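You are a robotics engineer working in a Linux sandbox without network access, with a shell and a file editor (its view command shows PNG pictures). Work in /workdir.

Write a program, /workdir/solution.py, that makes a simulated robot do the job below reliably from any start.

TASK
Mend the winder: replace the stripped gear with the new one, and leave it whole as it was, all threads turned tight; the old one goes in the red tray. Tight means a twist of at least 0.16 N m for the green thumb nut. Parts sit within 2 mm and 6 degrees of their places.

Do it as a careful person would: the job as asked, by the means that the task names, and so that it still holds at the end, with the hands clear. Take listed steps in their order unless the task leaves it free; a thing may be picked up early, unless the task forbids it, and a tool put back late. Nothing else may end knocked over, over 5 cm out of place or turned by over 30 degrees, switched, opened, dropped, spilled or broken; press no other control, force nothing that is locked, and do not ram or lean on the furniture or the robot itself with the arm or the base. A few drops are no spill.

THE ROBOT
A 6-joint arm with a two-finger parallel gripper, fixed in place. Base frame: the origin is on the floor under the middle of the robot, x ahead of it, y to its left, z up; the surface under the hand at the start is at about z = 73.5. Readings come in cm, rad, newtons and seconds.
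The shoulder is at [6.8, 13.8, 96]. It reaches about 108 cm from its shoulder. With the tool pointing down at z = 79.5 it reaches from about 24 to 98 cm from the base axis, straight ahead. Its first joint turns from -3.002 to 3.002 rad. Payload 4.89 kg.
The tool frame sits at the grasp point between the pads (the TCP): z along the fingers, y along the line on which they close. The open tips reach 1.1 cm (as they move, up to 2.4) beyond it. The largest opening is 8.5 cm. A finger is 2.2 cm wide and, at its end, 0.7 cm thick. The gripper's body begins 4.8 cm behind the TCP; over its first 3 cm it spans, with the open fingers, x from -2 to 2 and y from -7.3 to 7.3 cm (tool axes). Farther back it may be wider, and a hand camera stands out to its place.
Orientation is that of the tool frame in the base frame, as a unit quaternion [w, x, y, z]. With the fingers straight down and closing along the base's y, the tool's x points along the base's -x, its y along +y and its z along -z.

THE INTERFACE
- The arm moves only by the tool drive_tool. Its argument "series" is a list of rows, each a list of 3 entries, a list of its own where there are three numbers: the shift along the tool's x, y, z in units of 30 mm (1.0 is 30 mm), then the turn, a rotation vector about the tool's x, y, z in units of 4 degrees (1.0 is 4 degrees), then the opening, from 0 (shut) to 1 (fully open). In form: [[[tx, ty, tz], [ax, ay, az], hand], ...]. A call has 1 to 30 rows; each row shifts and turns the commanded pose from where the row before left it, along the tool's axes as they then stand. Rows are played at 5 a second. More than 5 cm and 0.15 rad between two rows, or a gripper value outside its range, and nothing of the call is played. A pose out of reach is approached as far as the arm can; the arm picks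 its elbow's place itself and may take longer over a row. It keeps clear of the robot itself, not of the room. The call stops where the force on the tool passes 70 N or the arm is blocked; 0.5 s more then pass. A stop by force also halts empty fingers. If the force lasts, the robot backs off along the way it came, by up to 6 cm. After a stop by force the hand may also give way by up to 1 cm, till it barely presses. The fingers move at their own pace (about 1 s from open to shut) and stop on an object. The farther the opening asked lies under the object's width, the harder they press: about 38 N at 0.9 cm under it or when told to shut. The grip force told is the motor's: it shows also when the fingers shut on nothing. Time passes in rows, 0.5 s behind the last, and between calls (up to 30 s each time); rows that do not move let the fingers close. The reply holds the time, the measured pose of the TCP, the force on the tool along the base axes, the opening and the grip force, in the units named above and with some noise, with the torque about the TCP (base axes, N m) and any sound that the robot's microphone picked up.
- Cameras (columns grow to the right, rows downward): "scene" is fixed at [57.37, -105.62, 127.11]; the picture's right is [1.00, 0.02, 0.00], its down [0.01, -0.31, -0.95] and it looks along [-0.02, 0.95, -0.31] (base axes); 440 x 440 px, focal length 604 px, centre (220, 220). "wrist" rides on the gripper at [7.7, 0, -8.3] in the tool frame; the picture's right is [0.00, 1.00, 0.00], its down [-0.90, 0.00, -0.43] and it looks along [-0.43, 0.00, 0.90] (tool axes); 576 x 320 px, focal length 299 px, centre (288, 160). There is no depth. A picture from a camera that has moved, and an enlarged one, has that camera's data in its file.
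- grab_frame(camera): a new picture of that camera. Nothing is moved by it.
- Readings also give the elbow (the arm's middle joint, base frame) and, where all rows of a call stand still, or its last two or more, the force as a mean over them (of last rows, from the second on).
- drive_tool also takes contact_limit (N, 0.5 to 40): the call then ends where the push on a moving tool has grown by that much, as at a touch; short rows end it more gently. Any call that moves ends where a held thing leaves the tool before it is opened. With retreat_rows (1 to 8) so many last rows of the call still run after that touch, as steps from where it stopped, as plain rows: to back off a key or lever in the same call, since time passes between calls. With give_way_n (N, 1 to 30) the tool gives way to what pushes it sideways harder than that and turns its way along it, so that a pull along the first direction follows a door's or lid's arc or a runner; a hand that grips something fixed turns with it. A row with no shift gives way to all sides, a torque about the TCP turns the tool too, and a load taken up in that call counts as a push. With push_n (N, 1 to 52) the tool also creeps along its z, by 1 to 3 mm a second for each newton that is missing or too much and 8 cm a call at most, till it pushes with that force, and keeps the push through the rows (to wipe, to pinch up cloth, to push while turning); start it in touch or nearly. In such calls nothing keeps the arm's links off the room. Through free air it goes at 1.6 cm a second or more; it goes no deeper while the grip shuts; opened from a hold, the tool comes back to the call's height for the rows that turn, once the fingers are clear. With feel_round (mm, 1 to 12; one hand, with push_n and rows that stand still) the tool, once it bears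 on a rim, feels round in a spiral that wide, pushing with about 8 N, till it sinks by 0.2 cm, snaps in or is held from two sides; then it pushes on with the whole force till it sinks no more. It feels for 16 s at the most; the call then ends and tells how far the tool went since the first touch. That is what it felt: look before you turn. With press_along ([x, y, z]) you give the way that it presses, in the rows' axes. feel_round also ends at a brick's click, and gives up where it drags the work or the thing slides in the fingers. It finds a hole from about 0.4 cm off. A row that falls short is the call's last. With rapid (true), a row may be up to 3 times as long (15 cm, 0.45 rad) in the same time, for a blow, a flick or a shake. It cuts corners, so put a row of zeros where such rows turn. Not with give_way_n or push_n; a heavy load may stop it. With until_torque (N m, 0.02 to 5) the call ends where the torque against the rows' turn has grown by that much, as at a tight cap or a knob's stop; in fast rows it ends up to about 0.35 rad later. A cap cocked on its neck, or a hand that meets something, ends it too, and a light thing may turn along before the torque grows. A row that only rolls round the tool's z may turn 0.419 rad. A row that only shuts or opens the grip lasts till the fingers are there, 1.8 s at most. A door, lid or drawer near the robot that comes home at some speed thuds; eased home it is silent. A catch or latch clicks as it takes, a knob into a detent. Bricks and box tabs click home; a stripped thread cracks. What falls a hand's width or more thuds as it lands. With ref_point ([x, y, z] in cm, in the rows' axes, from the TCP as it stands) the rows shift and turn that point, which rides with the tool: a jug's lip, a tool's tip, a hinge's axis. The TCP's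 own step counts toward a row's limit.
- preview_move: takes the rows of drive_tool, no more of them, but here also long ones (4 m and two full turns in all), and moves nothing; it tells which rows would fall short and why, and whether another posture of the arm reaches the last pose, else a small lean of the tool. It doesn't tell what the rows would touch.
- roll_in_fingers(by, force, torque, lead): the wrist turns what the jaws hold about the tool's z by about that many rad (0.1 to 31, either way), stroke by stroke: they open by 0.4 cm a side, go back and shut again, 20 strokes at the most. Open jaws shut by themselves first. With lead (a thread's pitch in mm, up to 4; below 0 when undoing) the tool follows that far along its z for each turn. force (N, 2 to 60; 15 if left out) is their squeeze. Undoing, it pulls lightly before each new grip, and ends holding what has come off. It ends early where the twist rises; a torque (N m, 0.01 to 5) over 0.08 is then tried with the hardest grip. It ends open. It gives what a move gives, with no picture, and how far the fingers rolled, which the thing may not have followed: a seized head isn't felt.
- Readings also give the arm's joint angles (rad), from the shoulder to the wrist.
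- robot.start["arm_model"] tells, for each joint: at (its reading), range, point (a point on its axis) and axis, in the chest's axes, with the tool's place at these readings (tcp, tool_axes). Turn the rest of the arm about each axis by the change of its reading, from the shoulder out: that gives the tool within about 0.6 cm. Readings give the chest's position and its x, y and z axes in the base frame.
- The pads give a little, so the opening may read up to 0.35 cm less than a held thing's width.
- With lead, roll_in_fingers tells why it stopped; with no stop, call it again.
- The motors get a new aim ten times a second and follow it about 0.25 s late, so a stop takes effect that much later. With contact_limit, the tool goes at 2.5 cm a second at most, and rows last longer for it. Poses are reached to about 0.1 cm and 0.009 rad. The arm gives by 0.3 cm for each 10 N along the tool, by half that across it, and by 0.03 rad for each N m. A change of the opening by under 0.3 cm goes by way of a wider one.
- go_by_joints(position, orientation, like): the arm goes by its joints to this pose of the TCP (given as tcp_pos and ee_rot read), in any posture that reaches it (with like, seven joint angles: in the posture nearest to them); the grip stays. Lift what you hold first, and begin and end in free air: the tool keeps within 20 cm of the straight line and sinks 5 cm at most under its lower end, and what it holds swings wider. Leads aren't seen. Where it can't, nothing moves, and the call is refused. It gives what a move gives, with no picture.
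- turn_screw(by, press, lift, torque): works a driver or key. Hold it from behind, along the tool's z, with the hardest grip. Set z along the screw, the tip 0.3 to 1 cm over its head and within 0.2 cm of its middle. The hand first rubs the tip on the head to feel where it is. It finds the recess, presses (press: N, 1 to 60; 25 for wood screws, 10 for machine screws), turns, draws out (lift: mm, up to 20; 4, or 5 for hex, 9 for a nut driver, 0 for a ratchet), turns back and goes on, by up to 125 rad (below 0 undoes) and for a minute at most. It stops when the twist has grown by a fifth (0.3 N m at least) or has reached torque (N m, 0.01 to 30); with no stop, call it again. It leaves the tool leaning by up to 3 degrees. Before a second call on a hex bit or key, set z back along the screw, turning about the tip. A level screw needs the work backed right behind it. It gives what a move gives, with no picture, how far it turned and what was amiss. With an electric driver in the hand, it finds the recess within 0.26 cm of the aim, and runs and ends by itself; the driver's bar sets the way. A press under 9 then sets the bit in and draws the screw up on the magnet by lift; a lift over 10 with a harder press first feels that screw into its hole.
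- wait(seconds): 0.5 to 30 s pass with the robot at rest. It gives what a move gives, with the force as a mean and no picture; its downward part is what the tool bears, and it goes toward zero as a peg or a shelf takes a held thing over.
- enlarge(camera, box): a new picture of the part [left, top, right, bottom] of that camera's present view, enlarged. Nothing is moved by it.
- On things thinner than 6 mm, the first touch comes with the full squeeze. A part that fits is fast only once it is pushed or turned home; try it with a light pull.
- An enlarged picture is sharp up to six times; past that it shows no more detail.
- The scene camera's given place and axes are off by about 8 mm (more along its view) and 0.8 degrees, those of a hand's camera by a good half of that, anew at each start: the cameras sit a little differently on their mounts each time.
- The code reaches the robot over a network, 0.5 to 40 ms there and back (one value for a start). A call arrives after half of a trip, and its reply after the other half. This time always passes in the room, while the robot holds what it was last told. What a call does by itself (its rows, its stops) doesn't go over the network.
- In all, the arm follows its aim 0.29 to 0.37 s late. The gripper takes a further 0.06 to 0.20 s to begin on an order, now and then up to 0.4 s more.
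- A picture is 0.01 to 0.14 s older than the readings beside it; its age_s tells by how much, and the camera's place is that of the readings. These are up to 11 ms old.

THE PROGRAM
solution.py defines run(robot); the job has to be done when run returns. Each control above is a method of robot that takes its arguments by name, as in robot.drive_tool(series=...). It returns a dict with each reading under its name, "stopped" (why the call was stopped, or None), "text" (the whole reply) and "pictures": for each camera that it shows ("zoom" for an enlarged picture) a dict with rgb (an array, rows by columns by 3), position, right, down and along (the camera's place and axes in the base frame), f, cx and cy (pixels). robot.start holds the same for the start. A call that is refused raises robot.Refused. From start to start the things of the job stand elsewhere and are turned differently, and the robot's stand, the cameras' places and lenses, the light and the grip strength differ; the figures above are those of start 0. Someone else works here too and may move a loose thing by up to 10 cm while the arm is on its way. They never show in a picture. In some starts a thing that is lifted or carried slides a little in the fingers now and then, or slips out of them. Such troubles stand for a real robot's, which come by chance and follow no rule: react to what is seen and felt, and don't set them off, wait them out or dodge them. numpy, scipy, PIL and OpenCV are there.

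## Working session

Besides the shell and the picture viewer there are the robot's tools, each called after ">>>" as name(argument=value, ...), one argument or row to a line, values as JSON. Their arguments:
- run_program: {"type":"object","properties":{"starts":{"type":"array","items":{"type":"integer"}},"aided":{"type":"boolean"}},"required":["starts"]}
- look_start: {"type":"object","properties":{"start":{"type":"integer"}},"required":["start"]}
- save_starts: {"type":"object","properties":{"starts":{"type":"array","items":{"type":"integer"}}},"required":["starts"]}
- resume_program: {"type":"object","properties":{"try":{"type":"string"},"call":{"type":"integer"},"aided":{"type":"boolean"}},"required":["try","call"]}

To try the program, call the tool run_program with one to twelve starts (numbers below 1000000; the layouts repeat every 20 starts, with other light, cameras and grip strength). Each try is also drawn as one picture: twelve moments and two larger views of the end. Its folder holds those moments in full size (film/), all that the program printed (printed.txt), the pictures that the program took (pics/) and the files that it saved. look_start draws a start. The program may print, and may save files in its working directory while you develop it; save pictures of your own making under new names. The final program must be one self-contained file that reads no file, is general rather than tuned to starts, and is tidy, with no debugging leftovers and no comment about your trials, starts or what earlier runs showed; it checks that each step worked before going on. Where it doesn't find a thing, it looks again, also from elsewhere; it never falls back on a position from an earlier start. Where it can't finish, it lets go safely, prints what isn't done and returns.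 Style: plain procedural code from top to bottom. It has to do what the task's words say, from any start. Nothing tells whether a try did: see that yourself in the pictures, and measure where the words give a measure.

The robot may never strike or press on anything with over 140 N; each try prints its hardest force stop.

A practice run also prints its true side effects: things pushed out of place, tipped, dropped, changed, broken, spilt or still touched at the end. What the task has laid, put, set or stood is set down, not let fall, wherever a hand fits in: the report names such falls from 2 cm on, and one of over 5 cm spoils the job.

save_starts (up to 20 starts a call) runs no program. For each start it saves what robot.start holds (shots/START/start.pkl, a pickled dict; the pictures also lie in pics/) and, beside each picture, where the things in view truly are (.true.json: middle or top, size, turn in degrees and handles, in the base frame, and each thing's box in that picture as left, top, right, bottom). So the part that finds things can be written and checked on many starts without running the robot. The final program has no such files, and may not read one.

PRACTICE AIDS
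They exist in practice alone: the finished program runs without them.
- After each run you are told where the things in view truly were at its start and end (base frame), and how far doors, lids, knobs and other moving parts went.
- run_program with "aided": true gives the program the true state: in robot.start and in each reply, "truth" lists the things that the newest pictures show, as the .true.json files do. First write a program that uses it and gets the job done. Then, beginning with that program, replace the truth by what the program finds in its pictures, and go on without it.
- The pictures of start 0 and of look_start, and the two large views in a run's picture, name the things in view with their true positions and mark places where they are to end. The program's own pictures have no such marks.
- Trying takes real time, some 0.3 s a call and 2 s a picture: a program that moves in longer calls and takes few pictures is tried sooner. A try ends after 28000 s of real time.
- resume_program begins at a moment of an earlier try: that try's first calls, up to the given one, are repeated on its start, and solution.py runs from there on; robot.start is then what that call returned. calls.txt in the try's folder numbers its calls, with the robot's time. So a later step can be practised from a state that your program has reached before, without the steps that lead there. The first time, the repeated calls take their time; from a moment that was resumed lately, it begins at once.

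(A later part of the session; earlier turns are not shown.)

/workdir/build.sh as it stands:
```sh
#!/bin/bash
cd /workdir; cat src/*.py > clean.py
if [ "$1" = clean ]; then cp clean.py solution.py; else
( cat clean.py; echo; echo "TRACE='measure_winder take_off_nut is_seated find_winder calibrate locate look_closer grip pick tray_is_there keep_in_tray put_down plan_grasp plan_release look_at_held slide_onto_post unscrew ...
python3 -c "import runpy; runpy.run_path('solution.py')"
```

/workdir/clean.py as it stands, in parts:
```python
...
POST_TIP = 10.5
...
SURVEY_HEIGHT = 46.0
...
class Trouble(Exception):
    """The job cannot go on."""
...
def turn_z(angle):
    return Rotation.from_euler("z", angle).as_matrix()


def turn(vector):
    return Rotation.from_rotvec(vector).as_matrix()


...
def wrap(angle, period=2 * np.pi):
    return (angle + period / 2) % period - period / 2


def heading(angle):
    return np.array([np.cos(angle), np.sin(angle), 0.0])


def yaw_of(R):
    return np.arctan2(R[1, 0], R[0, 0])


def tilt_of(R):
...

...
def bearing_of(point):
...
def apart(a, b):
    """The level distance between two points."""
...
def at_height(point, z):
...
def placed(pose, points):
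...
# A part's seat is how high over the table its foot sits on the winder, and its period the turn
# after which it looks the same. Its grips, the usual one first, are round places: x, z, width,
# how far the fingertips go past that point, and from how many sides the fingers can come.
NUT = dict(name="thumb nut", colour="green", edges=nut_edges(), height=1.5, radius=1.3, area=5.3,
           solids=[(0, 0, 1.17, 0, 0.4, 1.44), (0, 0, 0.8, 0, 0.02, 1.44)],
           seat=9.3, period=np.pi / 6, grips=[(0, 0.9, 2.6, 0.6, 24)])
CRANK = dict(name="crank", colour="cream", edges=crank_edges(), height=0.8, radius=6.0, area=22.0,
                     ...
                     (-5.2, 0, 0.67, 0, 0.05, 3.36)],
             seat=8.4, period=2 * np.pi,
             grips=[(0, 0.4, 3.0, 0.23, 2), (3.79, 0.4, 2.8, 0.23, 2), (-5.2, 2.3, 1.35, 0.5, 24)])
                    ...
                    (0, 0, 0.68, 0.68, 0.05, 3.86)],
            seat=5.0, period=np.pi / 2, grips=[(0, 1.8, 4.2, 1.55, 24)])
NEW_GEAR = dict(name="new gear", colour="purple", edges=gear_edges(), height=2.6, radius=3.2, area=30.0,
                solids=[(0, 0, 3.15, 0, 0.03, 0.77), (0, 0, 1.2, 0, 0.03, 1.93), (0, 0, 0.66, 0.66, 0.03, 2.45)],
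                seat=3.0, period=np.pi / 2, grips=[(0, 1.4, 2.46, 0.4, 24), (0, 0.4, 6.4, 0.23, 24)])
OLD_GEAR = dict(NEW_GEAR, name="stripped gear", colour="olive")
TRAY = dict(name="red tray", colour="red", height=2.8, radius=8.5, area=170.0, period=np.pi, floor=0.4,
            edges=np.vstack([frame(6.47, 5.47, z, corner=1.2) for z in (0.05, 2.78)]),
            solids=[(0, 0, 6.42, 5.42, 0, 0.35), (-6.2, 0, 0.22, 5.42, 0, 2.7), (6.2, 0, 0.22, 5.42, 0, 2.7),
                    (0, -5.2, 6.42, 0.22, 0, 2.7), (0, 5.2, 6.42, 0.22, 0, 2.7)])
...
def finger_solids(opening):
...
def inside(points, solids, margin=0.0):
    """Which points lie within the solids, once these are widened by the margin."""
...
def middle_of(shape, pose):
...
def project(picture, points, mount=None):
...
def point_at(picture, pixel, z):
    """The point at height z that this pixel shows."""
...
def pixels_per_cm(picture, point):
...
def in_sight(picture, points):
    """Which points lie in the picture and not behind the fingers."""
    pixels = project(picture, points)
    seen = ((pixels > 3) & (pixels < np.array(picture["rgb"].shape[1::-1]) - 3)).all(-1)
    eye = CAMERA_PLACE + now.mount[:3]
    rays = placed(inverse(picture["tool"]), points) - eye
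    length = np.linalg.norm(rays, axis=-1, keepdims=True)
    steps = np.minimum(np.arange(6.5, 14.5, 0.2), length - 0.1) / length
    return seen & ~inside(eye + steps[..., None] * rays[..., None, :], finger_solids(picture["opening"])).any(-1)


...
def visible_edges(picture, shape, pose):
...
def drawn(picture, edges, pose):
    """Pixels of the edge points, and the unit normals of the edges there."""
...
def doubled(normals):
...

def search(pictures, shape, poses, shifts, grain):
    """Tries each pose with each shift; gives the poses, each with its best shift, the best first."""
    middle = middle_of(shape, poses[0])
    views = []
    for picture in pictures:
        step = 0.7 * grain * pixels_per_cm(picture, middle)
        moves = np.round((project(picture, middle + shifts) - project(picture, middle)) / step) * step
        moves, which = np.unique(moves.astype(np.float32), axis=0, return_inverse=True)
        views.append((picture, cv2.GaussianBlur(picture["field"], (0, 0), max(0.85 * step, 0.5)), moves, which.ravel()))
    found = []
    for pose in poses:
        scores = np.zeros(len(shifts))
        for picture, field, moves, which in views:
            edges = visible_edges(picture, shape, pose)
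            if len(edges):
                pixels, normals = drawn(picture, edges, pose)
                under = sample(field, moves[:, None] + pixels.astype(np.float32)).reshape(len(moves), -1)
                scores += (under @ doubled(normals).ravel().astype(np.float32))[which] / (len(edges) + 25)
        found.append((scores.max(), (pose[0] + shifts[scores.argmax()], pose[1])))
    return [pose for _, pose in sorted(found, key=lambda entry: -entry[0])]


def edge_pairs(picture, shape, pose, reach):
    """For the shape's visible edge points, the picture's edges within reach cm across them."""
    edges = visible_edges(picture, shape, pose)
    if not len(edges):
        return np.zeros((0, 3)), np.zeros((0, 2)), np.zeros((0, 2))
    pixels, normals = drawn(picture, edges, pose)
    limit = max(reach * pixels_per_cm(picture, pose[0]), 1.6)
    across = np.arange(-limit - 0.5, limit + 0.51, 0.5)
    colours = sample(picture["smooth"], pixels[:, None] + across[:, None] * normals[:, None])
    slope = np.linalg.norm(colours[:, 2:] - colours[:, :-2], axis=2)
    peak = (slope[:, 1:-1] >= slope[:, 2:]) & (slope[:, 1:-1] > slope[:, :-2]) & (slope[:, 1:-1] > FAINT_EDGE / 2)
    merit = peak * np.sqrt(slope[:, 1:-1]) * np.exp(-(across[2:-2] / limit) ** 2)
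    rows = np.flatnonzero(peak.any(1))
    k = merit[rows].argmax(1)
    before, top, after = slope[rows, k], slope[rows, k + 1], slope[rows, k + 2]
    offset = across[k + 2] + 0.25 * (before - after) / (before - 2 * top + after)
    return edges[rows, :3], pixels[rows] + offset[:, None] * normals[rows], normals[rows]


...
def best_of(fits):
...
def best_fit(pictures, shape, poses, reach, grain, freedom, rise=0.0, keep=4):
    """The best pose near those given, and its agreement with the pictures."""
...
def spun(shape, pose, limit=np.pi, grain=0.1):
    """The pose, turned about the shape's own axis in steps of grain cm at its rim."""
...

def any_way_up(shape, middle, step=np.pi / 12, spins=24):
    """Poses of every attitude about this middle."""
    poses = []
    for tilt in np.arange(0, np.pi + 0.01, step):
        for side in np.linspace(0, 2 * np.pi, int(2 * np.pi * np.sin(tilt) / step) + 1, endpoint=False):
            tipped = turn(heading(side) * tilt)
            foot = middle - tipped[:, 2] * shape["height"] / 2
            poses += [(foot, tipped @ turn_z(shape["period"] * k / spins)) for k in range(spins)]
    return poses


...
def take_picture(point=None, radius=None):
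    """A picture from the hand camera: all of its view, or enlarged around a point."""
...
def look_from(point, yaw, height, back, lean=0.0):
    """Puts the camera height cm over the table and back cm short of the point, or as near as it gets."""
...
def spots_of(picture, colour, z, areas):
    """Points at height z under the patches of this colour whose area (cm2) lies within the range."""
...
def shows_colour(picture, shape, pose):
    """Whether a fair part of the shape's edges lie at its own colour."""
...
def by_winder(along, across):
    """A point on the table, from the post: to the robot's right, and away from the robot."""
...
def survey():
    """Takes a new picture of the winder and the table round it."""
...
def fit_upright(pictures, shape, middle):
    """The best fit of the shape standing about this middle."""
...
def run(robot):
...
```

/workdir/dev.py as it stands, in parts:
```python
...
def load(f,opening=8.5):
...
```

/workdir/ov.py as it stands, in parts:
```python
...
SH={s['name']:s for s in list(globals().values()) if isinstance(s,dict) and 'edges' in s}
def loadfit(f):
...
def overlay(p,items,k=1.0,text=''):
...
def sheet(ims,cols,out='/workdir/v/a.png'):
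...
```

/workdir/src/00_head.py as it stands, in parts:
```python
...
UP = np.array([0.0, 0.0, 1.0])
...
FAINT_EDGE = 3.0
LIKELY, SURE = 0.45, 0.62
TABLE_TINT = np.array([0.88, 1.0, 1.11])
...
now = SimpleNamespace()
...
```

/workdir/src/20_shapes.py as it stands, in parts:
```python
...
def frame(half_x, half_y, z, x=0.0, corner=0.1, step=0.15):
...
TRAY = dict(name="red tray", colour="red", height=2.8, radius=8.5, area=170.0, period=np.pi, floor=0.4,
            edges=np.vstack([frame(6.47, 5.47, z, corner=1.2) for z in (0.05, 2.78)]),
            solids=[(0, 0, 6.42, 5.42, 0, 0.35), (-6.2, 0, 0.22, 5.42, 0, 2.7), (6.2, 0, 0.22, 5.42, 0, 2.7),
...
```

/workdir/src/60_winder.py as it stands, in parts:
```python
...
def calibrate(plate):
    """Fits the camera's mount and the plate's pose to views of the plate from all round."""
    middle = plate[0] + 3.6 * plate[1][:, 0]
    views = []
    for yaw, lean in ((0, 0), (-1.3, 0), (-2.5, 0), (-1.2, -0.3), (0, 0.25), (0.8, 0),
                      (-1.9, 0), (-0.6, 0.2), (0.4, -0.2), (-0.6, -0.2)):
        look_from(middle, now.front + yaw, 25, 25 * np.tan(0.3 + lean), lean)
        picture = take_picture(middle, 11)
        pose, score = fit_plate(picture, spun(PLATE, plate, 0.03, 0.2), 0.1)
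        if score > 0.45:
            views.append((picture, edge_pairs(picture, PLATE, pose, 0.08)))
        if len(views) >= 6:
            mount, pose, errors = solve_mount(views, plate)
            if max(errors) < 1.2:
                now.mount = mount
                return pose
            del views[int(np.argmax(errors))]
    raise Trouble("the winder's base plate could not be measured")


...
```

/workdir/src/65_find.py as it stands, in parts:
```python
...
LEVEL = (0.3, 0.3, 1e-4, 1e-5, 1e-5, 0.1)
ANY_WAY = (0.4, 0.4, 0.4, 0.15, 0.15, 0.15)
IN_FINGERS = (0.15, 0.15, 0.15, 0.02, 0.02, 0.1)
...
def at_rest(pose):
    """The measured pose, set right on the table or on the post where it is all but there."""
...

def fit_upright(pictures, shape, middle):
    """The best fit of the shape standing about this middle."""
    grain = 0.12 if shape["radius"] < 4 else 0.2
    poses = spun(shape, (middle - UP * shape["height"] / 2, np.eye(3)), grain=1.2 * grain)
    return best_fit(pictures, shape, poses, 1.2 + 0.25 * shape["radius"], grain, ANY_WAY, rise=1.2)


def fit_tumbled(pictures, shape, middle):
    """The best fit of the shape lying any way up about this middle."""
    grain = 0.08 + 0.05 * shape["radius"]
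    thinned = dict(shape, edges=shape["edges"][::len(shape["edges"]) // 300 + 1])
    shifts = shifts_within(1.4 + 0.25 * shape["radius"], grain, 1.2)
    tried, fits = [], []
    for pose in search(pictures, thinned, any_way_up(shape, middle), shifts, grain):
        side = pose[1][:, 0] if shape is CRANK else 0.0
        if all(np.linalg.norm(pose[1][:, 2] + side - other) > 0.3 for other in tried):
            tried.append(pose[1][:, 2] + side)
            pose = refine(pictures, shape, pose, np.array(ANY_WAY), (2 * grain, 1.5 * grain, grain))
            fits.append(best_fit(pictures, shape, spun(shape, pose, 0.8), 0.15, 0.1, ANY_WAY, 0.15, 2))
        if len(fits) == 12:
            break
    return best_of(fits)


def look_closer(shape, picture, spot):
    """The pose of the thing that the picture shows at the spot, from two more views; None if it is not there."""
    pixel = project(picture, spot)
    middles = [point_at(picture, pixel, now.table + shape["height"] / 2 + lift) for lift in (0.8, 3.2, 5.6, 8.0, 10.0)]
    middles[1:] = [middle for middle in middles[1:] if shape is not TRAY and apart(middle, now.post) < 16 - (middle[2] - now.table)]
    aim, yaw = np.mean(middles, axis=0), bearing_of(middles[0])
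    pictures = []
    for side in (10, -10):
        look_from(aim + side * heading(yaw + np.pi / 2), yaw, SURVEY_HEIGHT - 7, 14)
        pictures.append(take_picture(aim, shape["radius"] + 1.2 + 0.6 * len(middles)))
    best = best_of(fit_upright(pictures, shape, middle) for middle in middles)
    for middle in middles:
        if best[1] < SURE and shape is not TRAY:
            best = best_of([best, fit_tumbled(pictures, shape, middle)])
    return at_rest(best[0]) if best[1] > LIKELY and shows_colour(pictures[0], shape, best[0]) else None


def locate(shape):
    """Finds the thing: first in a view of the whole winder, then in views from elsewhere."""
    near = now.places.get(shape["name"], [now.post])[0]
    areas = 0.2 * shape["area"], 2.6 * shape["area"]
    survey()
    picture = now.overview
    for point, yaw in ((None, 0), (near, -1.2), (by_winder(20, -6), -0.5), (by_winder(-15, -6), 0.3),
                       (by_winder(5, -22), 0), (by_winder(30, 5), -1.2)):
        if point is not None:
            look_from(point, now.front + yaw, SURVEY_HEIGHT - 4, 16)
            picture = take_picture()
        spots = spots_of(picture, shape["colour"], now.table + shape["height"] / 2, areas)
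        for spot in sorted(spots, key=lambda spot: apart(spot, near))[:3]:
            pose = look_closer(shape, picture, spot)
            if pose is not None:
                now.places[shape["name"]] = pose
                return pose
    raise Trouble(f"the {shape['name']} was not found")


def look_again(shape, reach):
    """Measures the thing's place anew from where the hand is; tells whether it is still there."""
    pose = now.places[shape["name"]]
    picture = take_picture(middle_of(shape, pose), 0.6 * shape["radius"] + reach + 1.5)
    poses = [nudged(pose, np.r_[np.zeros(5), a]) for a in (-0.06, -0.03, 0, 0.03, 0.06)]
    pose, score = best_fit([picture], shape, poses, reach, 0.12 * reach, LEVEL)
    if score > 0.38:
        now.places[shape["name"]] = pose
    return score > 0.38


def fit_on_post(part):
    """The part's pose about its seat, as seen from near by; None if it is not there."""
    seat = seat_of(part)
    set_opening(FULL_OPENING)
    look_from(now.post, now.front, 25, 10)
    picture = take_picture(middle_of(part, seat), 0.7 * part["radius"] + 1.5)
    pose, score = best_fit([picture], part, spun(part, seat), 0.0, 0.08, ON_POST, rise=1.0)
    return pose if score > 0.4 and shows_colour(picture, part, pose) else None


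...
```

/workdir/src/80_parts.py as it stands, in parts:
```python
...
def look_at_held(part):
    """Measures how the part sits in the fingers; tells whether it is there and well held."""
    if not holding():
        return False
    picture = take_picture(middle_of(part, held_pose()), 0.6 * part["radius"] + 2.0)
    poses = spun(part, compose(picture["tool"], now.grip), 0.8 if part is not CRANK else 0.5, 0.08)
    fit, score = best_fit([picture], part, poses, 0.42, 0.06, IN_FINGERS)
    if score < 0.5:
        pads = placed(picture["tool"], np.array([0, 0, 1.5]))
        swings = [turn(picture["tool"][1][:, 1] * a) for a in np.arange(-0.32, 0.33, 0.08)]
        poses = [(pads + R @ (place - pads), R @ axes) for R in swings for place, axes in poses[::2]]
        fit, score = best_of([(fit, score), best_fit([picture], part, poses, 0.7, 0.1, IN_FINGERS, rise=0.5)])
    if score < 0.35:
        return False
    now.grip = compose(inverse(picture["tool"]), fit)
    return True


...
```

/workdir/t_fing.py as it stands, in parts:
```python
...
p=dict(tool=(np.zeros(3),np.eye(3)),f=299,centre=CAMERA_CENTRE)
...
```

```bash
cd /workdir && python3 - <<'E'
import re
def sub(f,a,b):
    s=open(f).read(); assert s.count(a)==1,(f,a,s.count(a)); open(f,'w').write(s.replace(a,b))
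sub('src/60_winder.py','''    for yaw, lean in ((0, 0), (-1.3, 0), (-2.5, 0), (-1.2, -0.3), (0, 0.25), (0.8, 0),
                      (-1.9, 0), (-0.6, 0.2), (0.4, -0.2), (-0.6, -0.2)):
        look_from(middle, now.front + yaw, 25, 25 * np.tan(0.3 + lean), lean)
''','''    for yaw, lean, side in ((0, 0, 11), (0, 0, -11), (-1.3, 0, 0), (-2.5, 0, 0), (-1.2, -0.3, 0), (0, 0.25, 0),
                            (0.8, 0, 0), (-0.4, 0, 9), (0.3, 0, -9), (-1.9, 0, 0), (-0.6, 0.2, 0), (0.4, -0.2, 0)):
        aim = middle + side * heading(now.front + yaw + np.pi / 2)
        look_from(aim, now.front + yaw, 25, 25 * np.tan(0.3 + lean), lean)
''')
sub('src/60_winder.py','if len(views) >= 6:','if len(views) >= 7:')
sub('src/65_find.py','''    middles[1:] = [middle for middle in middles[1:] if shape is not TRAY and apart(middle, now.post) < 16 - (middle[2] - now.table)]
''','''    middles[1:] = [middle for middle in middles[1:]
                   if shape is not TRAY and apart(middle, now.post) < 16 - (middle[2] - now.table)]
''')
sub('src/65_find.py','''    return at_rest(best[0]) if best[1] > LIKELY and shows_colour(pictures[0], shape, best[0]) else None
''','''    pose, score = best
    return at_rest(pose) if score > LIKELY and any(shows_colour(view, shape, pose) for view in pictures) else None
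''')
sub('src/65_find.py','return pose if score > 0.4 and shows_colour(picture, part, pose) else None','return pose if score > 0.4 else None')
sub('src/00_head.py','LIKELY, SURE = 0.45, 0.62','LIKELY, SURE = 0.52, 0.62')
sub('src/80_parts.py','''    if score < 0.5:
        pads = placed(picture["tool"], np.array([0, 0, 1.5]))
        swings = [turn(picture["tool"][1][:, 1] * a) for a in np.arange(-0.32, 0.33, 0.08)]
        poses = [(pads + R @ (place - pads), R @ axes) for R in swings for place, axes in poses[::2]]
        fit, score = best_of([(fit, score), best_fit([picture], part, poses, 0.7, 0.1, IN_FINGERS, rise=0.5)])
''','''    if score < 0.45:
        pads = placed(picture["tool"], np.array([0, 0, 1.5]))
        swings = [turn(picture["tool"][1][:, 1] * a) for a in np.arange(-0.32, 0.33, 0.08)]
        poses = [(pads + R @ (place - pads) - 0.9 * UP, R @ axes) for R in swings for place, axes in poses[::2]]
        fit, score = best_of([(fit, score), best_fit([picture], part, poses, 0.6, 0.1, IN_FINGERS, rise=1.4)])
''')
E
./build.sh; python3 - <<'E'
exec(open('/workdir/ov.py').read().split("if __name__")[0])
import time
d=loadfit('runs/016_start16/fit024.pkl'); p=d['pictures'][0]; part=SH[d['name']]
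poses=[(a-0.9*UP,b) for a,b in d['a'][0]] if d['a'] else None
print(d['a'] is None, d['k'], d['truth'])
if poses:
    t=time.time(); r=best_fit([p],part,poses,0.6,0.1,IN_FINGERS,rise=1.4); print(r[0][0],np.degrees(yaw_of(r[0][1])),np.degrees(tilt_of(r[0][1])),r[1],time.time()-t)
    sheet([overlay(p,[(part,r[0])],1.5)],1)
E
```

```text
False {'rise': 0.5} {'name': 'string drum', 'centre': [74.0, -8.0, 86.6], 'size': [4.2, 4.2, 4.0], 'yaw': -41.0, 'tilt': 1, 'foot_top_z': [84.6, 88.7]}
[73.833 -8.099 85.745] -32.72899872358576 14.861139853474965 0.24282452261163312 5.504575967788696
```

```bash
cd /workdir && python3 - <<'E'
exec(open('/workdir/ov.py').read().split("if __name__")[0])
import time
d=loadfit('runs/016_start16/fit024.pkl'); p=d['pictures'][0]; part=SH[d['name']]
print(p['tool'][0], p['opening'])
pose=(np.array([74.05,-7.98,84.62]),turn_z(np.radians(-41)))
r=best_fit([p],part,spun(part,pose,0.1),0.2,0.05,IN_FINGERS,rise=0.2);print(r[0][0],np.degrees(yaw_of(r[0][1])),np.degrees(tilt_of(r[0][1])),r[1],len(visible_edges(p,part,r[0])))
d2=loadfit('runs/016_start17/'+'fit020.pkl');print(d2['name'],d2['result'][1])
sheet([overlay(p,[],1.5),overlay(p,[(part,r[0])],1.5)],2)
E
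```

```text
[74.05 -7.99 88.87] 4.16
[74.019 -8.049 84.554] -41.663038874775125 0.80372667663418 0.48854852864387577 319
drum 0.5700426995739015
```

View /workdir/v/a.png

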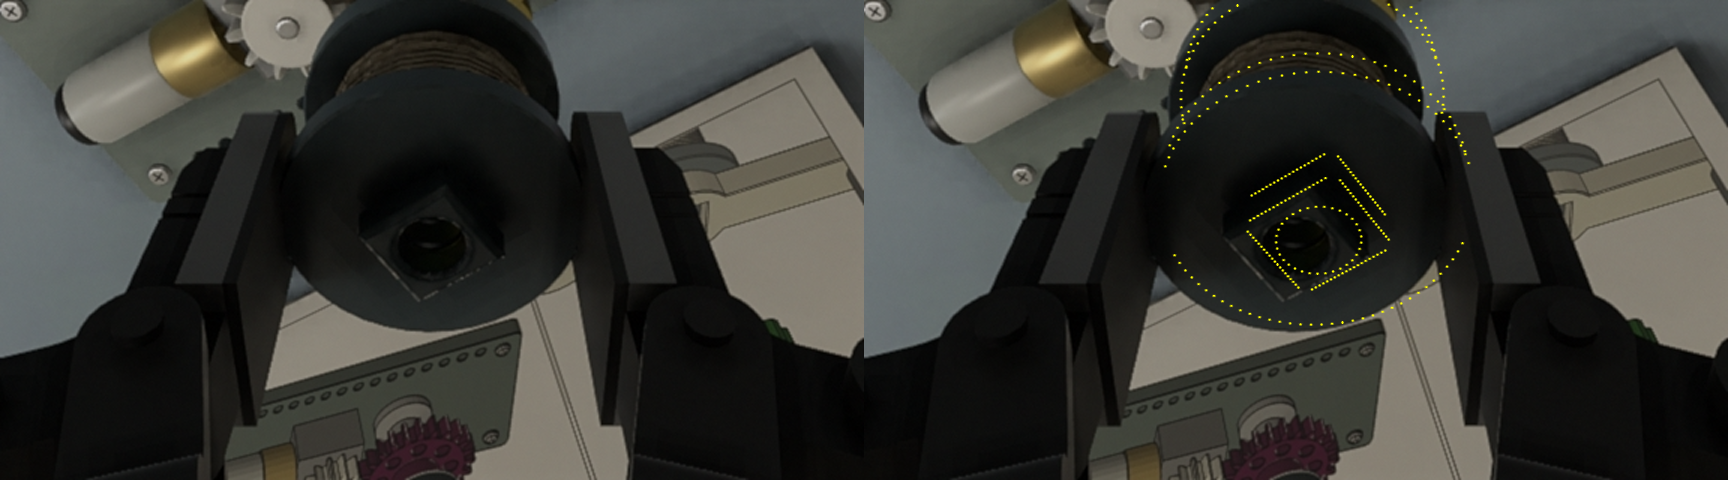

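```bash
cd /workdir && python3 - <<'E'
def sub(f,a,b):
    s=open(f).read(); assert s.count(a)==1,(f,a,s.count(a)); open(f,'w').write(s.replace(a,b))
sub('src/80_parts.py','''        swings = [turn(picture["tool"][1][:, 1] * a) for a in np.arange(-0.32, 0.33, 0.08)]
        poses = [(pads + R @ (place - pads) - 0.9 * UP, R @ axes) for R in swings for place, axes in poses[::2]]
        fit, score = best_of([(fit, score), best_fit([picture], part, poses, 0.6, 0.1, IN_FINGERS, rise=1.4)])
''','''        slides = [(turn(picture["tool"][1][:, 1] * swing), 0) for swing in np.arange(-0.32, 0.33, 0.08)]
        slides += [(np.eye(3), drop) for drop in np.arange(-0.6, 2.5, 0.3)]
        poses = [(pads + R @ (place - pads) - drop * UP, R @ axes) for R, drop in slides for place, axes in poses[::2]]
        fit, score = best_of([(fit, score), best_fit([picture], part, poses, 0.6, 0.1, IN_FINGERS, rise=0.2)])
''')
E
./build.sh; python3 - <<'E'
exec(open('/workdir/ov.py').read().split("if __name__")[0])
import time
d=loadfit('runs/016_start16/fit023.pkl'); picture=d['pictures'][0]; part=SH[d['name']]
poses=d['a'][0]
pads = placed(picture["tool"], np.array([0, 0, 1.5]))
slides = [(turn(picture["tool"][1][:, 1] * swing), 0) for swing in np.arange(-0.32, 0.33, 0.08)]
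slides += [(np.eye(3), drop) for drop in np.arange(-0.6, 2.5, 0.3)]
poses = [(pads + R @ (place - pads) - drop * UP, R @ axes) for R, drop in slides for place, axes in poses[::2]]
t=time.time(); r=best_fit([picture],part,poses,0.6,0.1,IN_FINGERS,rise=0.2); print(r[0][0],np.degrees(yaw_of(r[0][1])),np.degrees(tilt_of(r[0][1])),r[1],time.time()-t)
import cProfile,pstats
cProfile.run('best_fit([picture],part,poses,0.6,0.1,IN_FINGERS,rise=0.2)','/tmp/p');pstats.Stats('/tmp/p').sort_stats('cumtime').print_stats(12)
E
```

```text
[74.017 -8.052 84.565] -41.092424755423615 0.9268082735390022 0.4890215031644394 7.311771869659424
Mon Dec 21 19:38:07 2026    /tmp/p

         122591 function calls (122510 primitive calls) in 7.786 seconds

   Ordered by: cumulative time
   List reduced from 248 to 12 due to restriction <12>

   ncalls  tottime  percall  cumtime  percall filename:lineno(function)
        1    0.000    0.000    7.785    7.785 {built-in method builtins.exec}
        1    0.000    0.000    7.785    7.785 <string>:1(<module>)
        1    0.000    0.000    7.785    7.785 <string>:419(best_fit)
        1    1.417    1.417    7.268    7.268 <string>:357(search)
      440    0.035    0.000    3.121    0.007 <string>:317(visible_edges)
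      440    0.170    0.000    2.410    0.005 <string>:292(sample)
      440    2.131    0.005    2.131    0.005 {remap}
      440    0.487    0.001    1.707    0.004 <string>:297(in_sight)
      880    1.314    0.001    1.586    0.002 <string>:249(inside)
      440    0.430    0.001    1.351    0.003 <string>:308(facing_edges)
        4    0.001    0.000    0.488    0.122 <string>:403(refine)
```

```bash
cd /workdir && cp clean.py clean_v2.py && python3 - <<'E'
def sub(f,a,b):
    s=open(f).read(); assert s.count(a)==1,(f,a,s.count(a)); open(f,'w').write(s.replace(a,b))
s=open('src/30_match.py').read()
a=s.index('def search('); b=s.index('def edge_pairs(')
s=s[:a]+'''def coarse_view(picture, middle, shifts, grain):
    """The picture's edge field in cells of about the grain, with a border; and the shifts in such cells."""
    step = 0.7 * grain * pixels_per_cm(picture, middle)
    moves = np.round((project(picture, middle + shifts) - project(picture, middle)) / step).astype(int)
    border = abs(moves).max() + 1
    field = cv2.GaussianBlur(picture["field"], (0, 0), max(0.8 * step, 0.5))
    field = cv2.resize(field, None, fx=1 / step, fy=1 / step)
    return np.pad(field, ((border, border + 1), (border, border + 1), (0, 0))), step, border, moves + border


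def shifted_agreements(picture, view, shape, pose):
    """The agreement of the pose with the coarse view, for each of its shifts."""
    field, step, border, moves = view
    edges = visible_edges(picture, shape, pose)
    if not len(edges):
        return np.zeros(len(moves))
    pixels, normals = drawn(picture, edges, pose)
    cells = (pixels / step).astype(int)
    (left, top), (right, bottom) = cells.min(0), cells.max(0) + 1
    stamp = np.zeros((bottom - top, right - left, 2), np.float32)
    np.add.at(stamp, (cells[:, 1] - top, cells[:, 0] - left), doubled(normals))
    sums = cv2.matchTemplate(field[top:bottom + 2 * border, left:right + 2 * border], stamp, cv2.TM_CCORR)
    return sums[moves[:, 1], moves[:, 0]] / (len(edges) + 25)


def search(pictures, shape, poses, shifts, grain):
    """Tries each pose with each shift; gives the poses, each with its best shift, the best first."""
    views = [coarse_view(picture, middle_of(shape, poses[0]), shifts, grain) for picture in pictures]
    found = []
    for pose in poses:
        scores = sum(shifted_agreements(picture, view, shape, pose) for picture, view in zip(pictures, views))
        found.append((scores.max(), (pose[0] + shifts[scores.argmax()], pose[1])))
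    return [pose for _, pose in sorted(found, key=lambda entry: -entry[0])]


'''+s[b:]
open('src/30_match.py','w').write(s)
sub('src/30_match.py','''    length = np.linalg.norm(rays, axis=-1, keepdims=True)
    steps = np.minimum(np.arange(6.5, 14.5, 0.2), length - 0.1) / length
    return seen & ~inside(eye + steps[..., None] * rays[..., None, :], finger_solids(picture["opening"])).any(-1)
''','''    low = seen & (rays[..., 0] < -0.5 * rays[..., 2])
    if low.any():
        length = np.linalg.norm(rays[low], axis=1, keepdims=True)
        steps = np.minimum(np.arange(6.5, 14.5, 0.2), length - 0.1) / length
        seen[low] = ~inside(eye + steps[..., None] * rays[low][:, None], finger_solids(picture["opening"])).any(1)
    return seen
''')
sub('src/30_match.py','''def any_way_up(shape, middle, step=np.pi / 12, spins=24):
    """Poses of every attitude about this middle."""
    poses = []
''','''def any_way_up(shape, middle, step=np.pi / 12):
    """Poses of every attitude about this middle."""
    poses, spins = [], shape["spins"]
''')
sub('src/20_shapes.py','seat=9.3, period=np.pi / 6,','seat=9.3, period=np.pi / 6, spins=4,')
sub('src/20_shapes.py','seat=8.4, period=2 * np.pi,','seat=8.4, period=2 * np.pi, spins=36,')
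sub('src/20_shapes.py','seat=5.0, period=np.pi / 2,','seat=5.0, period=np.pi / 2, spins=6,')
sub('src/20_shapes.py','seat=3.0, period=np.pi / 2, grips','seat=3.0, period=np.pi / 2, spins=16,\n                grips')
sub('src/20_shapes.py','''# after which it looks the same. Its grips, the usual one first, are round places: x, z, width,
# how far the fingertips go past that point, and from how many sides the fingers can come.''','''# after which it looks the same; a search tries so many spins within it. Its grips, the usual one
# first, are round places: x, z, width, how far the fingertips go past that point, and from how
# many sides the fingers can come.''')
E
./build.sh; cat > t_reg.py <<'E'
exec(open('/workdir/ov.py').read().split("if __name__")[0])
import glob,time
cv2.setNumThreads(1)
T=0;n=0
for f in sorted(glob.glob(sys.argv[1])):
    d=pickle.load(open(f,'rb'))
    if d['a'] is None or (d['fn']=='fit_tumbled')!=(len(sys.argv)>2): continue
    d=loadfit(f);sh=SH[d['name']];t=time.time()
    r=globals()[d['fn']](d['pictures'],sh,*d['a'],**d['k']);t=time.time()-t;T+=t;n+=1
    o=d['result'];dp=np.linalg.norm(o[0][0]-r[0][0]);dy=np.degrees(wrap(yaw_of(o[0][1])-yaw_of(r[0][1]),sh['period']))
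    if len(sys.argv)>2 or (max(o[1],r[1])>0.4 and (dp>0.05 or abs(dy)>1 or abs(r[1]-o[1])>0.04)): print(f[5:],d['fn'],d['name'],'%.2f -> %.2f dp %.2f dy %.1f %.1fs'%(o[1],r[1],dp,dy,t),flush=True)
print(n,T)
E
(python3 t_reg.py 'runs/016_start1[789]/fit*.pkl' > /tmp/r1 &  python3 t_reg.py 'runs/016_start1[16]/fit*.pkl' > /tmp/r2; wait); cat /tmp/r1 /tmp/r2
```

```text
016_start19/fit022.pkl fit_upright red tray 0.79 -> 0.79 dp 0.23 dy -5.6 2.9s
016_start19/fit034.pkl best_fit drum 0.46 -> 0.46 dp 0.01 dy 1.6 0.8s
151 116.06339287757874
016_start11/fit022.pkl fit_upright red tray 0.83 -> 0.88 dp 0.59 dy -1.6 2.4s
016_start16/fit013.pkl best_fit winder 0.71 -> 0.72 dp 0.06 dy -0.2 0.3s
77 63.39474153518677
```

```bash
cd /workdir && python3 - <<'E'
exec(open('/workdir/ov.py').read().split("if __name__")[0])
ims=[]
for f in ('runs/016_start19/fit022.pkl','runs/016_start11/fit022.pkl'):
    d=loadfit(f);sh=SH[d['name']];r=fit_upright(d['pictures'],sh,*d['a'])
    print(d['truth'])
    for q in (d['result'],r):
        print(q[0][0],np.degrees(yaw_of(q[0][1])),np.degrees(tilt_of(q[0][1])),q[1])
        ims.append(overlay(d['pictures'][0],[(sh,q[0])],1.3))
sheet(ims,2)
E
```

```text
{'name': 'red tray', 'centre': [58.5, 21.8, 74.9], 'size': [13.0, 11.0, 2.8], 'yaw': -45.0, 'tilt': 0, 'foot_top_z': [73.5, 76.3]}
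[58.635 21.949 73.093] -48.364177707117236 3.048893696881417 0.7949300028755681
[58.484 22.076 73.207] -42.7547849709426 3.5006620470720766 0.7929554366765754
{'name': 'red tray', 'centre': [58.5, 14.7, 74.9], 'size': [13.0, 11.0, 2.8], 'yaw': -45.0, 'tilt': 0, 'foot_top_z': [73.5, 76.3]}
[58.254 14.807 73.708] -45.86283364948408 1.2312345778663867 0.8294853879022961
[58.605 14.674 73.255] -44.2369605508419 0.09265452646998017 0.8772345056155348
```

View /workdir/v/a.png

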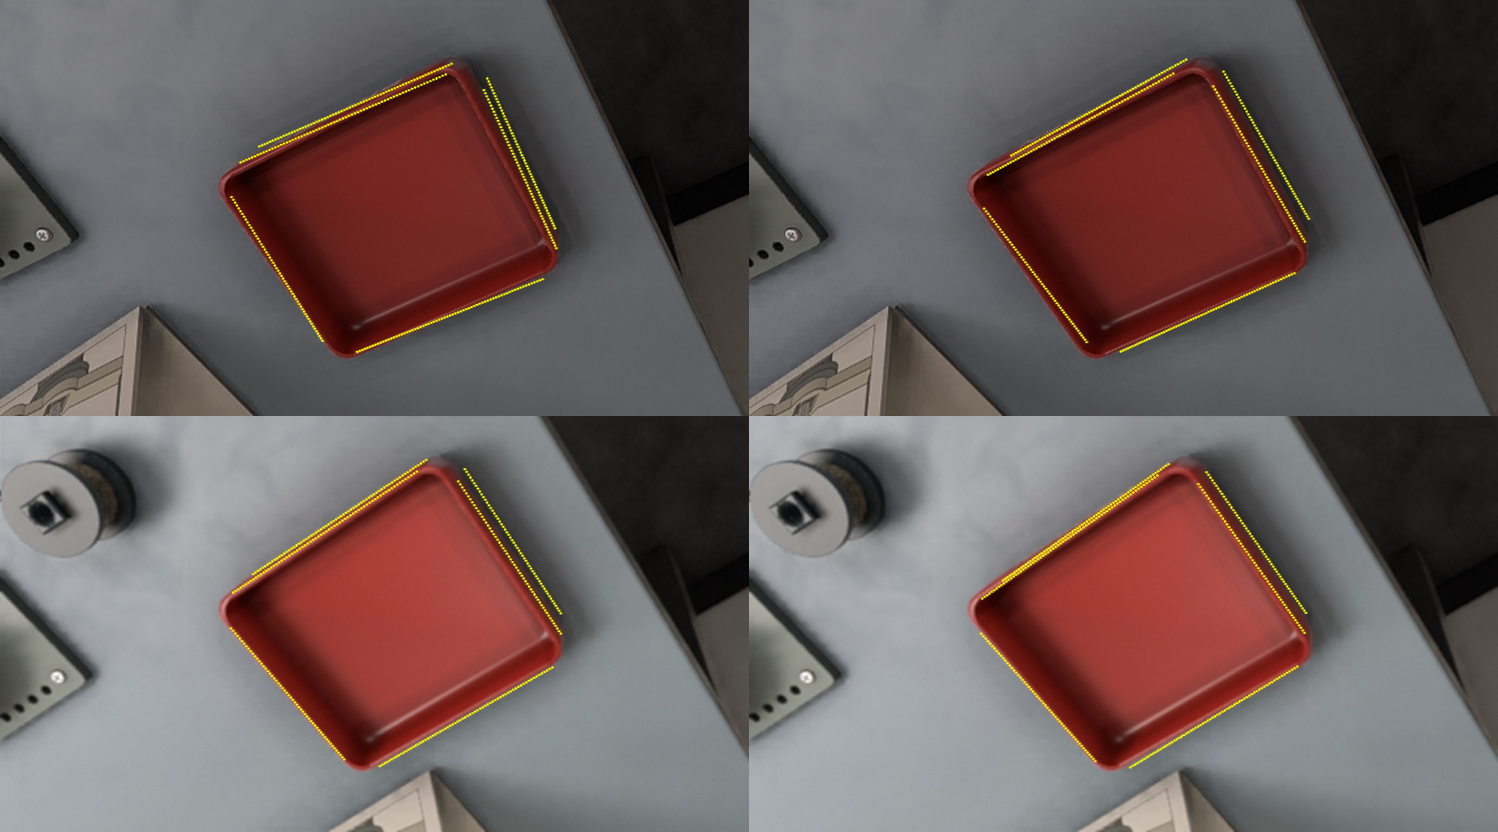

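```bash
cd /workdir && python3 - <<'E'
def sub(f,a,b):
    s=open(f).read(); assert s.count(a)==1,(f,a,s.count(a)); open(f,'w').write(s.replace(a,b))
sub('src/20_shapes.py','edges=np.vstack([frame(6.47, 5.47, z, corner=1.2) for z in (0.05, 2.78)]),','edges=np.vstack([frame(6.47 - rim, 5.47 - rim, 2.78, corner=1.2) for rim in (0, 0.33)]),')
s=open('src/65_find.py').read()
a=s.index('def fit_upright('); b=s.index('def fit_tumbled(')
s=s[:a]+'''def fit_upright(pictures, shape, middle):
    """The best fit of the shape standing about this middle."""
    grain = 0.12 if shape["radius"] < 4 else 0.2
    poses = spun(shape, (middle - UP * shape["height"] / 2, np.eye(3)), grain=1.2 * grain)
    freedom, rise = (LEVEL, 0.0) if shape is TRAY else (ANY_WAY, 1.2)
    return best_fit(pictures, shape, poses, 1.2 + 0.25 * shape["radius"], grain, freedom, rise)


'''+s[b:]
a=s.index('def look_closer('); b=s.index('def look_again(')
s=s[:a]+'''def look_closer(shape, picture, spot):
    """The pose of the thing that the picture shows at the spot, from two more views; None if it is not there."""
    pixel = project(picture, spot)
    lifts = (0.0,) if shape is TRAY else (0.8, 3.2, 5.6, 8.0, 10.0)
    middles = [point_at(picture, pixel, now.table + shape["height"] / 2 + lift) for lift in lifts]
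    middles[1:] = [middle for middle in middles[1:] if apart(middle, now.post) < 16 - (middle[2] - now.table)]
    aim, yaw = np.mean(middles, axis=0), bearing_of(middles[0])
    views = []
    for side in (10, -10):
        look_from(aim + side * heading(yaw + np.pi / 2), yaw, SURVEY_HEIGHT - 7, 14)
        views.append(take_picture(aim, shape["radius"] + 1.2 + 0.6 * len(middles)))
    pose, score = best_of(fit_upright(views, shape, middle) for middle in middles)
    for middle in middles:
        if score < SURE and shape is not TRAY:
            pose, score = best_of([(pose, score), fit_tumbled(views, shape, middle)])
    if score > SURE or score > LIKELY and any(shows_colour(view, shape, pose) for view in views):
        return at_rest(pose)
    return None


def locate(shape):
    """Finds the thing: first in a view of the whole winder, then in views from elsewhere."""
    last = now.places.get(shape["name"], (now.post + POST_TIP * UP, np.eye(3)))
    areas = 0.2 * shape["area"], 2.6 * shape["area"]
    survey()
    picture = now.overview
    for point, yaw in ((None, 0), (last[0], -1.2), (by_winder(20, -6), -0.5), (by_winder(-15, -6), 0.3),
                       (by_winder(5, -22), 0), (by_winder(30, 5), -1.2)):
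        if point is not None:
            look_from(point, now.front + yaw, SURVEY_HEIGHT - 4, 16)
            picture = take_picture()
        spots = spots_of(picture, shape["colour"], now.table + shape["height"] / 2, areas)
        if point is None and last[0][2] < now.table + 1:
            spots = [middle_of(shape, last)] + [spot for spot in spots if apart(spot, last[0]) > 2]
        for spot in sorted(spots, key=lambda spot: apart(spot, last[0]))[:3]:
            pose = look_closer(shape, picture, spot)
            if pose is not None:
                now.places[shape["name"]] = pose
                return pose
    raise Trouble(f"the {shape['name']} was not found")


'''+s[b:]
open('src/65_find.py','w').write(s)
E
./build.sh; python3 - <<'E'
exec(open('/workdir/ov.py').read().split("if __name__")[0])
import glob,time
for f in sorted(glob.glob('runs/016*/fit*.pkl')):
    d=pickle.load(open(f,'rb'))
    if d['name']!='red tray': continue
    d=loadfit(f);t=time.time()
    if d['fn']=='fit_upright': r=fit_upright(d['pictures'],TRAY,at_height(d['a'][0],now.table+1.4))
    else: r=best_fit(d['pictures'],TRAY,[(at_height(p,now.table),turn_z(yaw_of(R)-yaw_of(d['a'][0][2][1])+np.radians(d['truth']['yaw']))) for p,R in d['a'][0]],*d['a'][1:])
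    print(f[9:],d['fn'],'%.2f -> %.2f'%(d['result'][1],r[1]),(r[0][0]-d['truth']['centre'])[:2],np.degrees(wrap(yaw_of(r[0][1])-np.radians(d['truth']['yaw']),np.pi)).round(1),round(time.time()-t,1))
E
```

```text
start11/fit022.pkl fit_upright 0.83 -> 0.84 [-0.132 -0.067] 0.4 2.8
start11/fit024.pkl best_fit 0.71 -> 0.68 [-0.024 -0.068] -0.7 0.4
start11/fit061.pkl fit_upright 0.83 -> 0.86 [-0.018 -0.11 ] 0.5 2.9
start17/fit022.pkl fit_upright 0.73 -> 0.90 [ 0.024 -0.129] -0.1 2.7
start17/fit024.pkl best_fit 0.69 -> 0.66 [-0.14  -0.195] -1.3 0.3
start17/fit050.pkl fit_upright 0.93 -> 0.90 [ 0.049 -0.114] 0.0 2.8
start18/fit022.pkl fit_upright 0.81 -> 0.86 [-0.204 -0.084] 0.3 2.5
start18/fit024.pkl best_fit 0.74 -> 0.62 [ 0.034 -0.178] 0.4 0.3
start18/fit056.pkl fit_upright 0.78 -> 0.85 [-0.186 -0.039] 0.4 2.6
start19/fit022.pkl fit_upright 0.79 -> 0.89 [-0.013  0.012] 0.1 2.5
start19/fit024.pkl best_fit 0.75 -> 0.60 [-0.081 -0.113] 0.2 0.4
start19/fit052.pkl fit_upright 0.75 -> 0.90 [-0.002 -0.033] 0.0 2.7
start8/fit023.pkl fit_upright 0.79 -> 0.83 [-0.012 -0.12 ] -0.6 2.6
start8/fit025.pkl best_fit 0.74 -> 0.70 [-0.055 -0.13 ] -1.1 0.4
start8/fit073.pkl fit_upright 0.78 -> 0.84 [-0.134  0.041] -0.5 2.3
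```

```bash
cd /workdir && ./lg.sh runs/016_start11 | sed -n '/put_on (crank)/,/put_on (thumb/p' | head -50; ./lg.sh runs/016_start8 | sed -n '/put_on (thumb/,$p' | head -60
```

```text
> put_on (crank) t=659.5 call=235
 > locate (crank) t=659.5 call=235
 fit041 upright crank <[ 67.62 -25.05 73.53] y-45.5 t0.4> score 0.85 14.1s TRUE [67.3, -24.7, 75.2] foot 73.5 y-45.0 t0
 fit042 upright crank <[85.33 6.24 73.77] y-44.4 t2.4> score 0.26 13.9s TRUE [67.3, -24.7, 75.2] foot 73.5 y-45.0 t0
 fit043 tumbled crank <[86.13 10.9 75.46] y-43.9 t102.0> score 0.48 112.7s TRUE [67.3, -24.7, 75.2] foot 73.5 y-45.0 t0
 > pick (crank) t=687.8 call=250
 < plan_grasp way <[79.92 12.15 76.7 ] y-129.3 t137.7> lean 42 cost 2.39 w 1.35
 !!#255 winder leaflet MOVED [89.1 10.2 86.8] -> [91.2 11.9 86.8] yaw -43->-48 tilt 0 0
 fit044 crank <[85.45 10.52 75.46] y-40.4 t102.0> score 0.09 0.4s TRUE [67.3, -24.7, 75.2] foot 73.5 y-45.0 t0
 < grip False
 < pick False
 > locate (crank) t=737.5 call=259
 fit045 upright crank <[87.38 11.72 75.17] y-37.6 t3.7> score 0.20 14.1s TRUE [67.3, -24.7, 75.2] foot 73.5 y-45.0 t0
 fit046 tumbled crank <[88.19 13.25 73.03] y-42.8 t80.5> score 0.44 72.9s TRUE [67.3, -24.7, 75.2] foot 73.5 y-45.0 t0
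 fit047 upright crank <[97.14 -1.89 75.56] y128.5 t6.2> score 0.26 16.8s TRUE [67.3, -24.7, 75.2] foot 73.5 y-45.0 t0
 fit048 tumbled crank <[97.84 -2.33 73.67] y129.1 t82.3> score 0.41 97.1s TRUE [67.3, -24.7, 75.2] foot 73.5 y-45.0 t0
 fit049 upright crank <[ 67.56 -25.04 73.59] y-45.4 t0.7> score 0.85 16.1s TRUE [67.3, -24.7, 75.2] foot 73.5 y-45.0 t0
 > pick (crank) t=820.2 call=286
 < plan_grasp way <[ 67.56 -25.04 76.09] y134.6 t180.0> lean 0 cost 0.03 w 3.0
 fit050 crank <[ 67.6 -24.94 73.55] y-45.5 t0.0> score 0.92 0.4s TRUE [67.3, -24.7, 75.2] foot 73.5 y-45.0 t0
 fit051 crank <[ 67.78 -25.04 86.09] y-45.6 t1.1> score 0.84 0.8s TRUE [67.4, -24.7, 87.9] foot 86.2 y-45.0 t0
 > slide_onto_post (crank) t=854.9 call=300
 fit052 crank <[66.97 -7.89 86.51] y-45.7 t1.2> score 0.81 0.9s TRUE [66.6, -7.6, 88.3] foot 86.5 y-45.0 t1
 #308 {'cl': 5} [66.95, -7.78, 84.47] F [0.83, -0.17, 2.46] open 2.98 45.1 []
 fit053 crank <[66.98 -7.83 81.84] y-45.6 t0.1> score 0.83 0.8s TRUE [66.7, -7.5, 83.6] foot 81.9 y-45.0 t0
 fit054 crank <[67.04 -7.85 81.79] y-45.8 t0.7> score 0.84 2.2s TRUE [66.7, -7.5, 83.6] foot 81.9 y-45.0 t0
> put_on (thumb nut) t=882.3 call=317
> put_on (thumb nut) t=834.9 call=319
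 > locate (thumb nut) t=834.9 call=319
 fit051 upright thumb nut <[ 62.4 -12.47 73.39] y-0.2 t1.6> score 0.62 1.0s TRUE [62.5, -12.4, 74.2] foot 73.5 y-30.0 t0
 fit052 tumbled thumb nut <[ 62.37 -12.49 73.39] y-0.4 t1.5> score 0.61 156.0s TRUE [62.5, -12.4, 74.2] foot 73.5 y-30.0 t0
 fit053 upright thumb nut <[99.98 3.4 75.46] y-0.8 t8.1> score 0.11 0.7s TRUE [62.5, -12.4, 74.2] foot 73.5 y-30.0 t0
 fit054 tumbled thumb nut <[103.87 4.16 75.3 ] y-94.4 t122.8> score 0.46 227.0s TRUE [62.5, -12.4, 74.2] foot 73.5 y-30.0 t0
 fit055 upright thumb nut <[86.54 25.6 75.66] y-14.4 t11.6> score 0.07 0.9s TRUE [62.5, -12.4, 74.2] foot 73.5 y-30.0 t0
 fit056 tumbled thumb nut <[86.06 24.34 76.81] y8.1 t105.0> score 0.39 189.9s TRUE [62.5, -12.4, 74.2] foot 73.5 y-30.0 t0
 fit057 upright thumb nut <[ 62.43 -12.46 73.31] y-0.4 t1.2> score 0.61 0.8s TRUE [62.5, -12.4, 74.2] foot 73.5 y-30.0 t0
 fit058 upright thumb nut <[ 60.62 -10.81 77.7 ] y-1.7 t11.3> score 0.31 0.7s TRUE [62.5, -12.4, 74.2] foot 73.5 y-30.0 t0
 fit059 tumbled thumb nut <[ 62.27 -12.47 73.42] y1.0 t9.4> score 0.57 189.2s TRUE [62.5, -12.4, 74.2] foot 73.5 y-30.0 t0
 fit060 tumbled thumb nut <[ 62.67 -12.91 75.57] y33.1 t58.0> score 0.40 158.2s TRUE [62.5, -12.4, 74.2] foot 73.5 y-30.0 t0
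 fit061 upright thumb nut <[85.92 23.91 74.53] y14.8 t9.3> score 0.11 0.7s TRUE [62.5, -12.4, 74.2] foot 73.5 y-30.0 t0
 fit062 tumbled thumb nut <[88.05 22.42 76.55] y-90.9 t104.6> score 0.37 135.3s TRUE [62.5, -12.4, 74.2] foot 73.5 y-30.0 t0
 fit063 upright thumb nut <[97.4 17.04 75.45] y12.0 t3.2> score 0.11 0.7s TRUE [62.5, -12.4, 74.2] foot 73.5 y-30.0 t0
 fit064 tumbled thumb nut <[99.51 16.6 74.17] y17.7 t105.0> score 0.40 161.3s TRUE [62.5, -12.4, 74.2] foot 73.5 y-30.0 t0
 fit065 upright thumb nut <[ 62.36 -12.43 73.44] y-0.3 t1.2> score 0.62 0.7s TRUE [62.5, -12.4, 74.2] foot 73.5 y-30.0 t0
 fit066 upright thumb nut <[ 61.02 -13.19 76.49] y2.4 t9.7> score 0.34 0.6s TRUE [62.5, -12.4, 74.2] foot 73.5 y-30.0 t0
 fit067 tumbled thumb nut <[ 62.28 -12.47 73.42] y-3.2 t4.1> score 0.60 155.6s TRUE [62.5, -12.4, 74.2] foot 73.5 y-30.0 t0
 fit068 tumbled thumb nut <[ 62.68 -12.91 75.53] y33.1 t55.3> score 0.41 154.7s TRUE [62.5, -12.4, 74.2] foot 73.5 y-30.0 t0
 > pick (thumb nut) t=1068.2 call=380
 < plan_grasp way <[ 62.36 -12.43 76.24] y-165.3 t180.0> lean 0 cost 0.00 w 2.6
 fit069 thumb nut <[ 62.42 -12.41 73.54] y-0.7 t0.0> score 0.80 0.3s TRUE [62.5, -12.4, 74.2] foot 73.5 y-30.0 t0
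 fit070 thumb nut <[ 62.49 -12.41 86.21] y-0.8 t0.7> score 0.80 0.3s TRUE [62.5, -12.4, 87.0] foot 86.2 y-30.0 t0
 > screw_on_nut () t=1126.0 call=396
 fit071 thumb nut <[70.62 -4.43 86.34] y6.2 t0.3> score 0.81 0.3s TRUE [70.7, -4.4, 87.1] foot 86.3 y-23.0 t1
 #404 {'cl': 4} [70.6, -4.36, 86.66] F [-0.8, -0.4, 0.1] open 2.52 36.7 [TOUCH16]
 #405 {'push_n': 4} [70.53, -4.42, 86.31] F [-2.7, -1.25, 2.49] open 2.52 36.4 []
 #406 roll [70.56, -4.4, 86.0] F [-0.02, 0.04, -0.17] open 3.85 0.1 ['fingers rolled: 19.024', 'strokes: 7']
 !!#407 green thumb nut MOVED [70.6 -4.4 83.9] -> [70.6 -4.4 83.6] yaw -35->145 tilt 0 0
 #407 roll [70.63, -4.41, 85.76] F [0.0, 0.03, 0.14] open 3.85 0.1 ['fingers rolled: 15.708', 'strokes: 6']
 !!#408 green thumb nut MOVED [70.6 -4.4 83.6] -> [70.6 -4.4 83.5] yaw 145->-25 tilt 0 0
 #408 roll [70.55, -4.38, 85.7] F [-0.13, 0.19, -0.02] open 3.85 0.0 ['fingers rolled: 2.269', 'strokes: 3', 'stopped: the twist at the wrist rose to the torque asked for
 fit072 thumb nut <[70.53 -4.41 82.78] y-55.2 t1.0> score 0.80 0.3s TRUE [70.6, -4.4, 83.5] foot 82.8 y-25.0 t0
> keep_in_tray (stripped gear) t=1305.0 call=416
 > locate (red tray) t=1305.0 call=416
 fit073 upright red tray <[61.93 18.45 73.33] y-47.2 t2.5> score 0.78 9.5s TRUE [62.1, 18.2, 74.9] foot 73.5 y-45.0 t0
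 > locate (stripped gear) t=1314.6 call=425
 fit074 upright stripped gear <[62.33 18.24 73.68] y-45.7 t0.5> score 0.48 4.9s TRUE [62.4, 18.4, 75.2] foot 73.9 y-45.0 t0
 fit075 tumbled stripped gear <[62.32 18.23 73.74] y43.5 t4.6> score 0.42 99.0s TRUE [62.4, 18.4, 75.2] foot 73.9 y-45.0 t0
```

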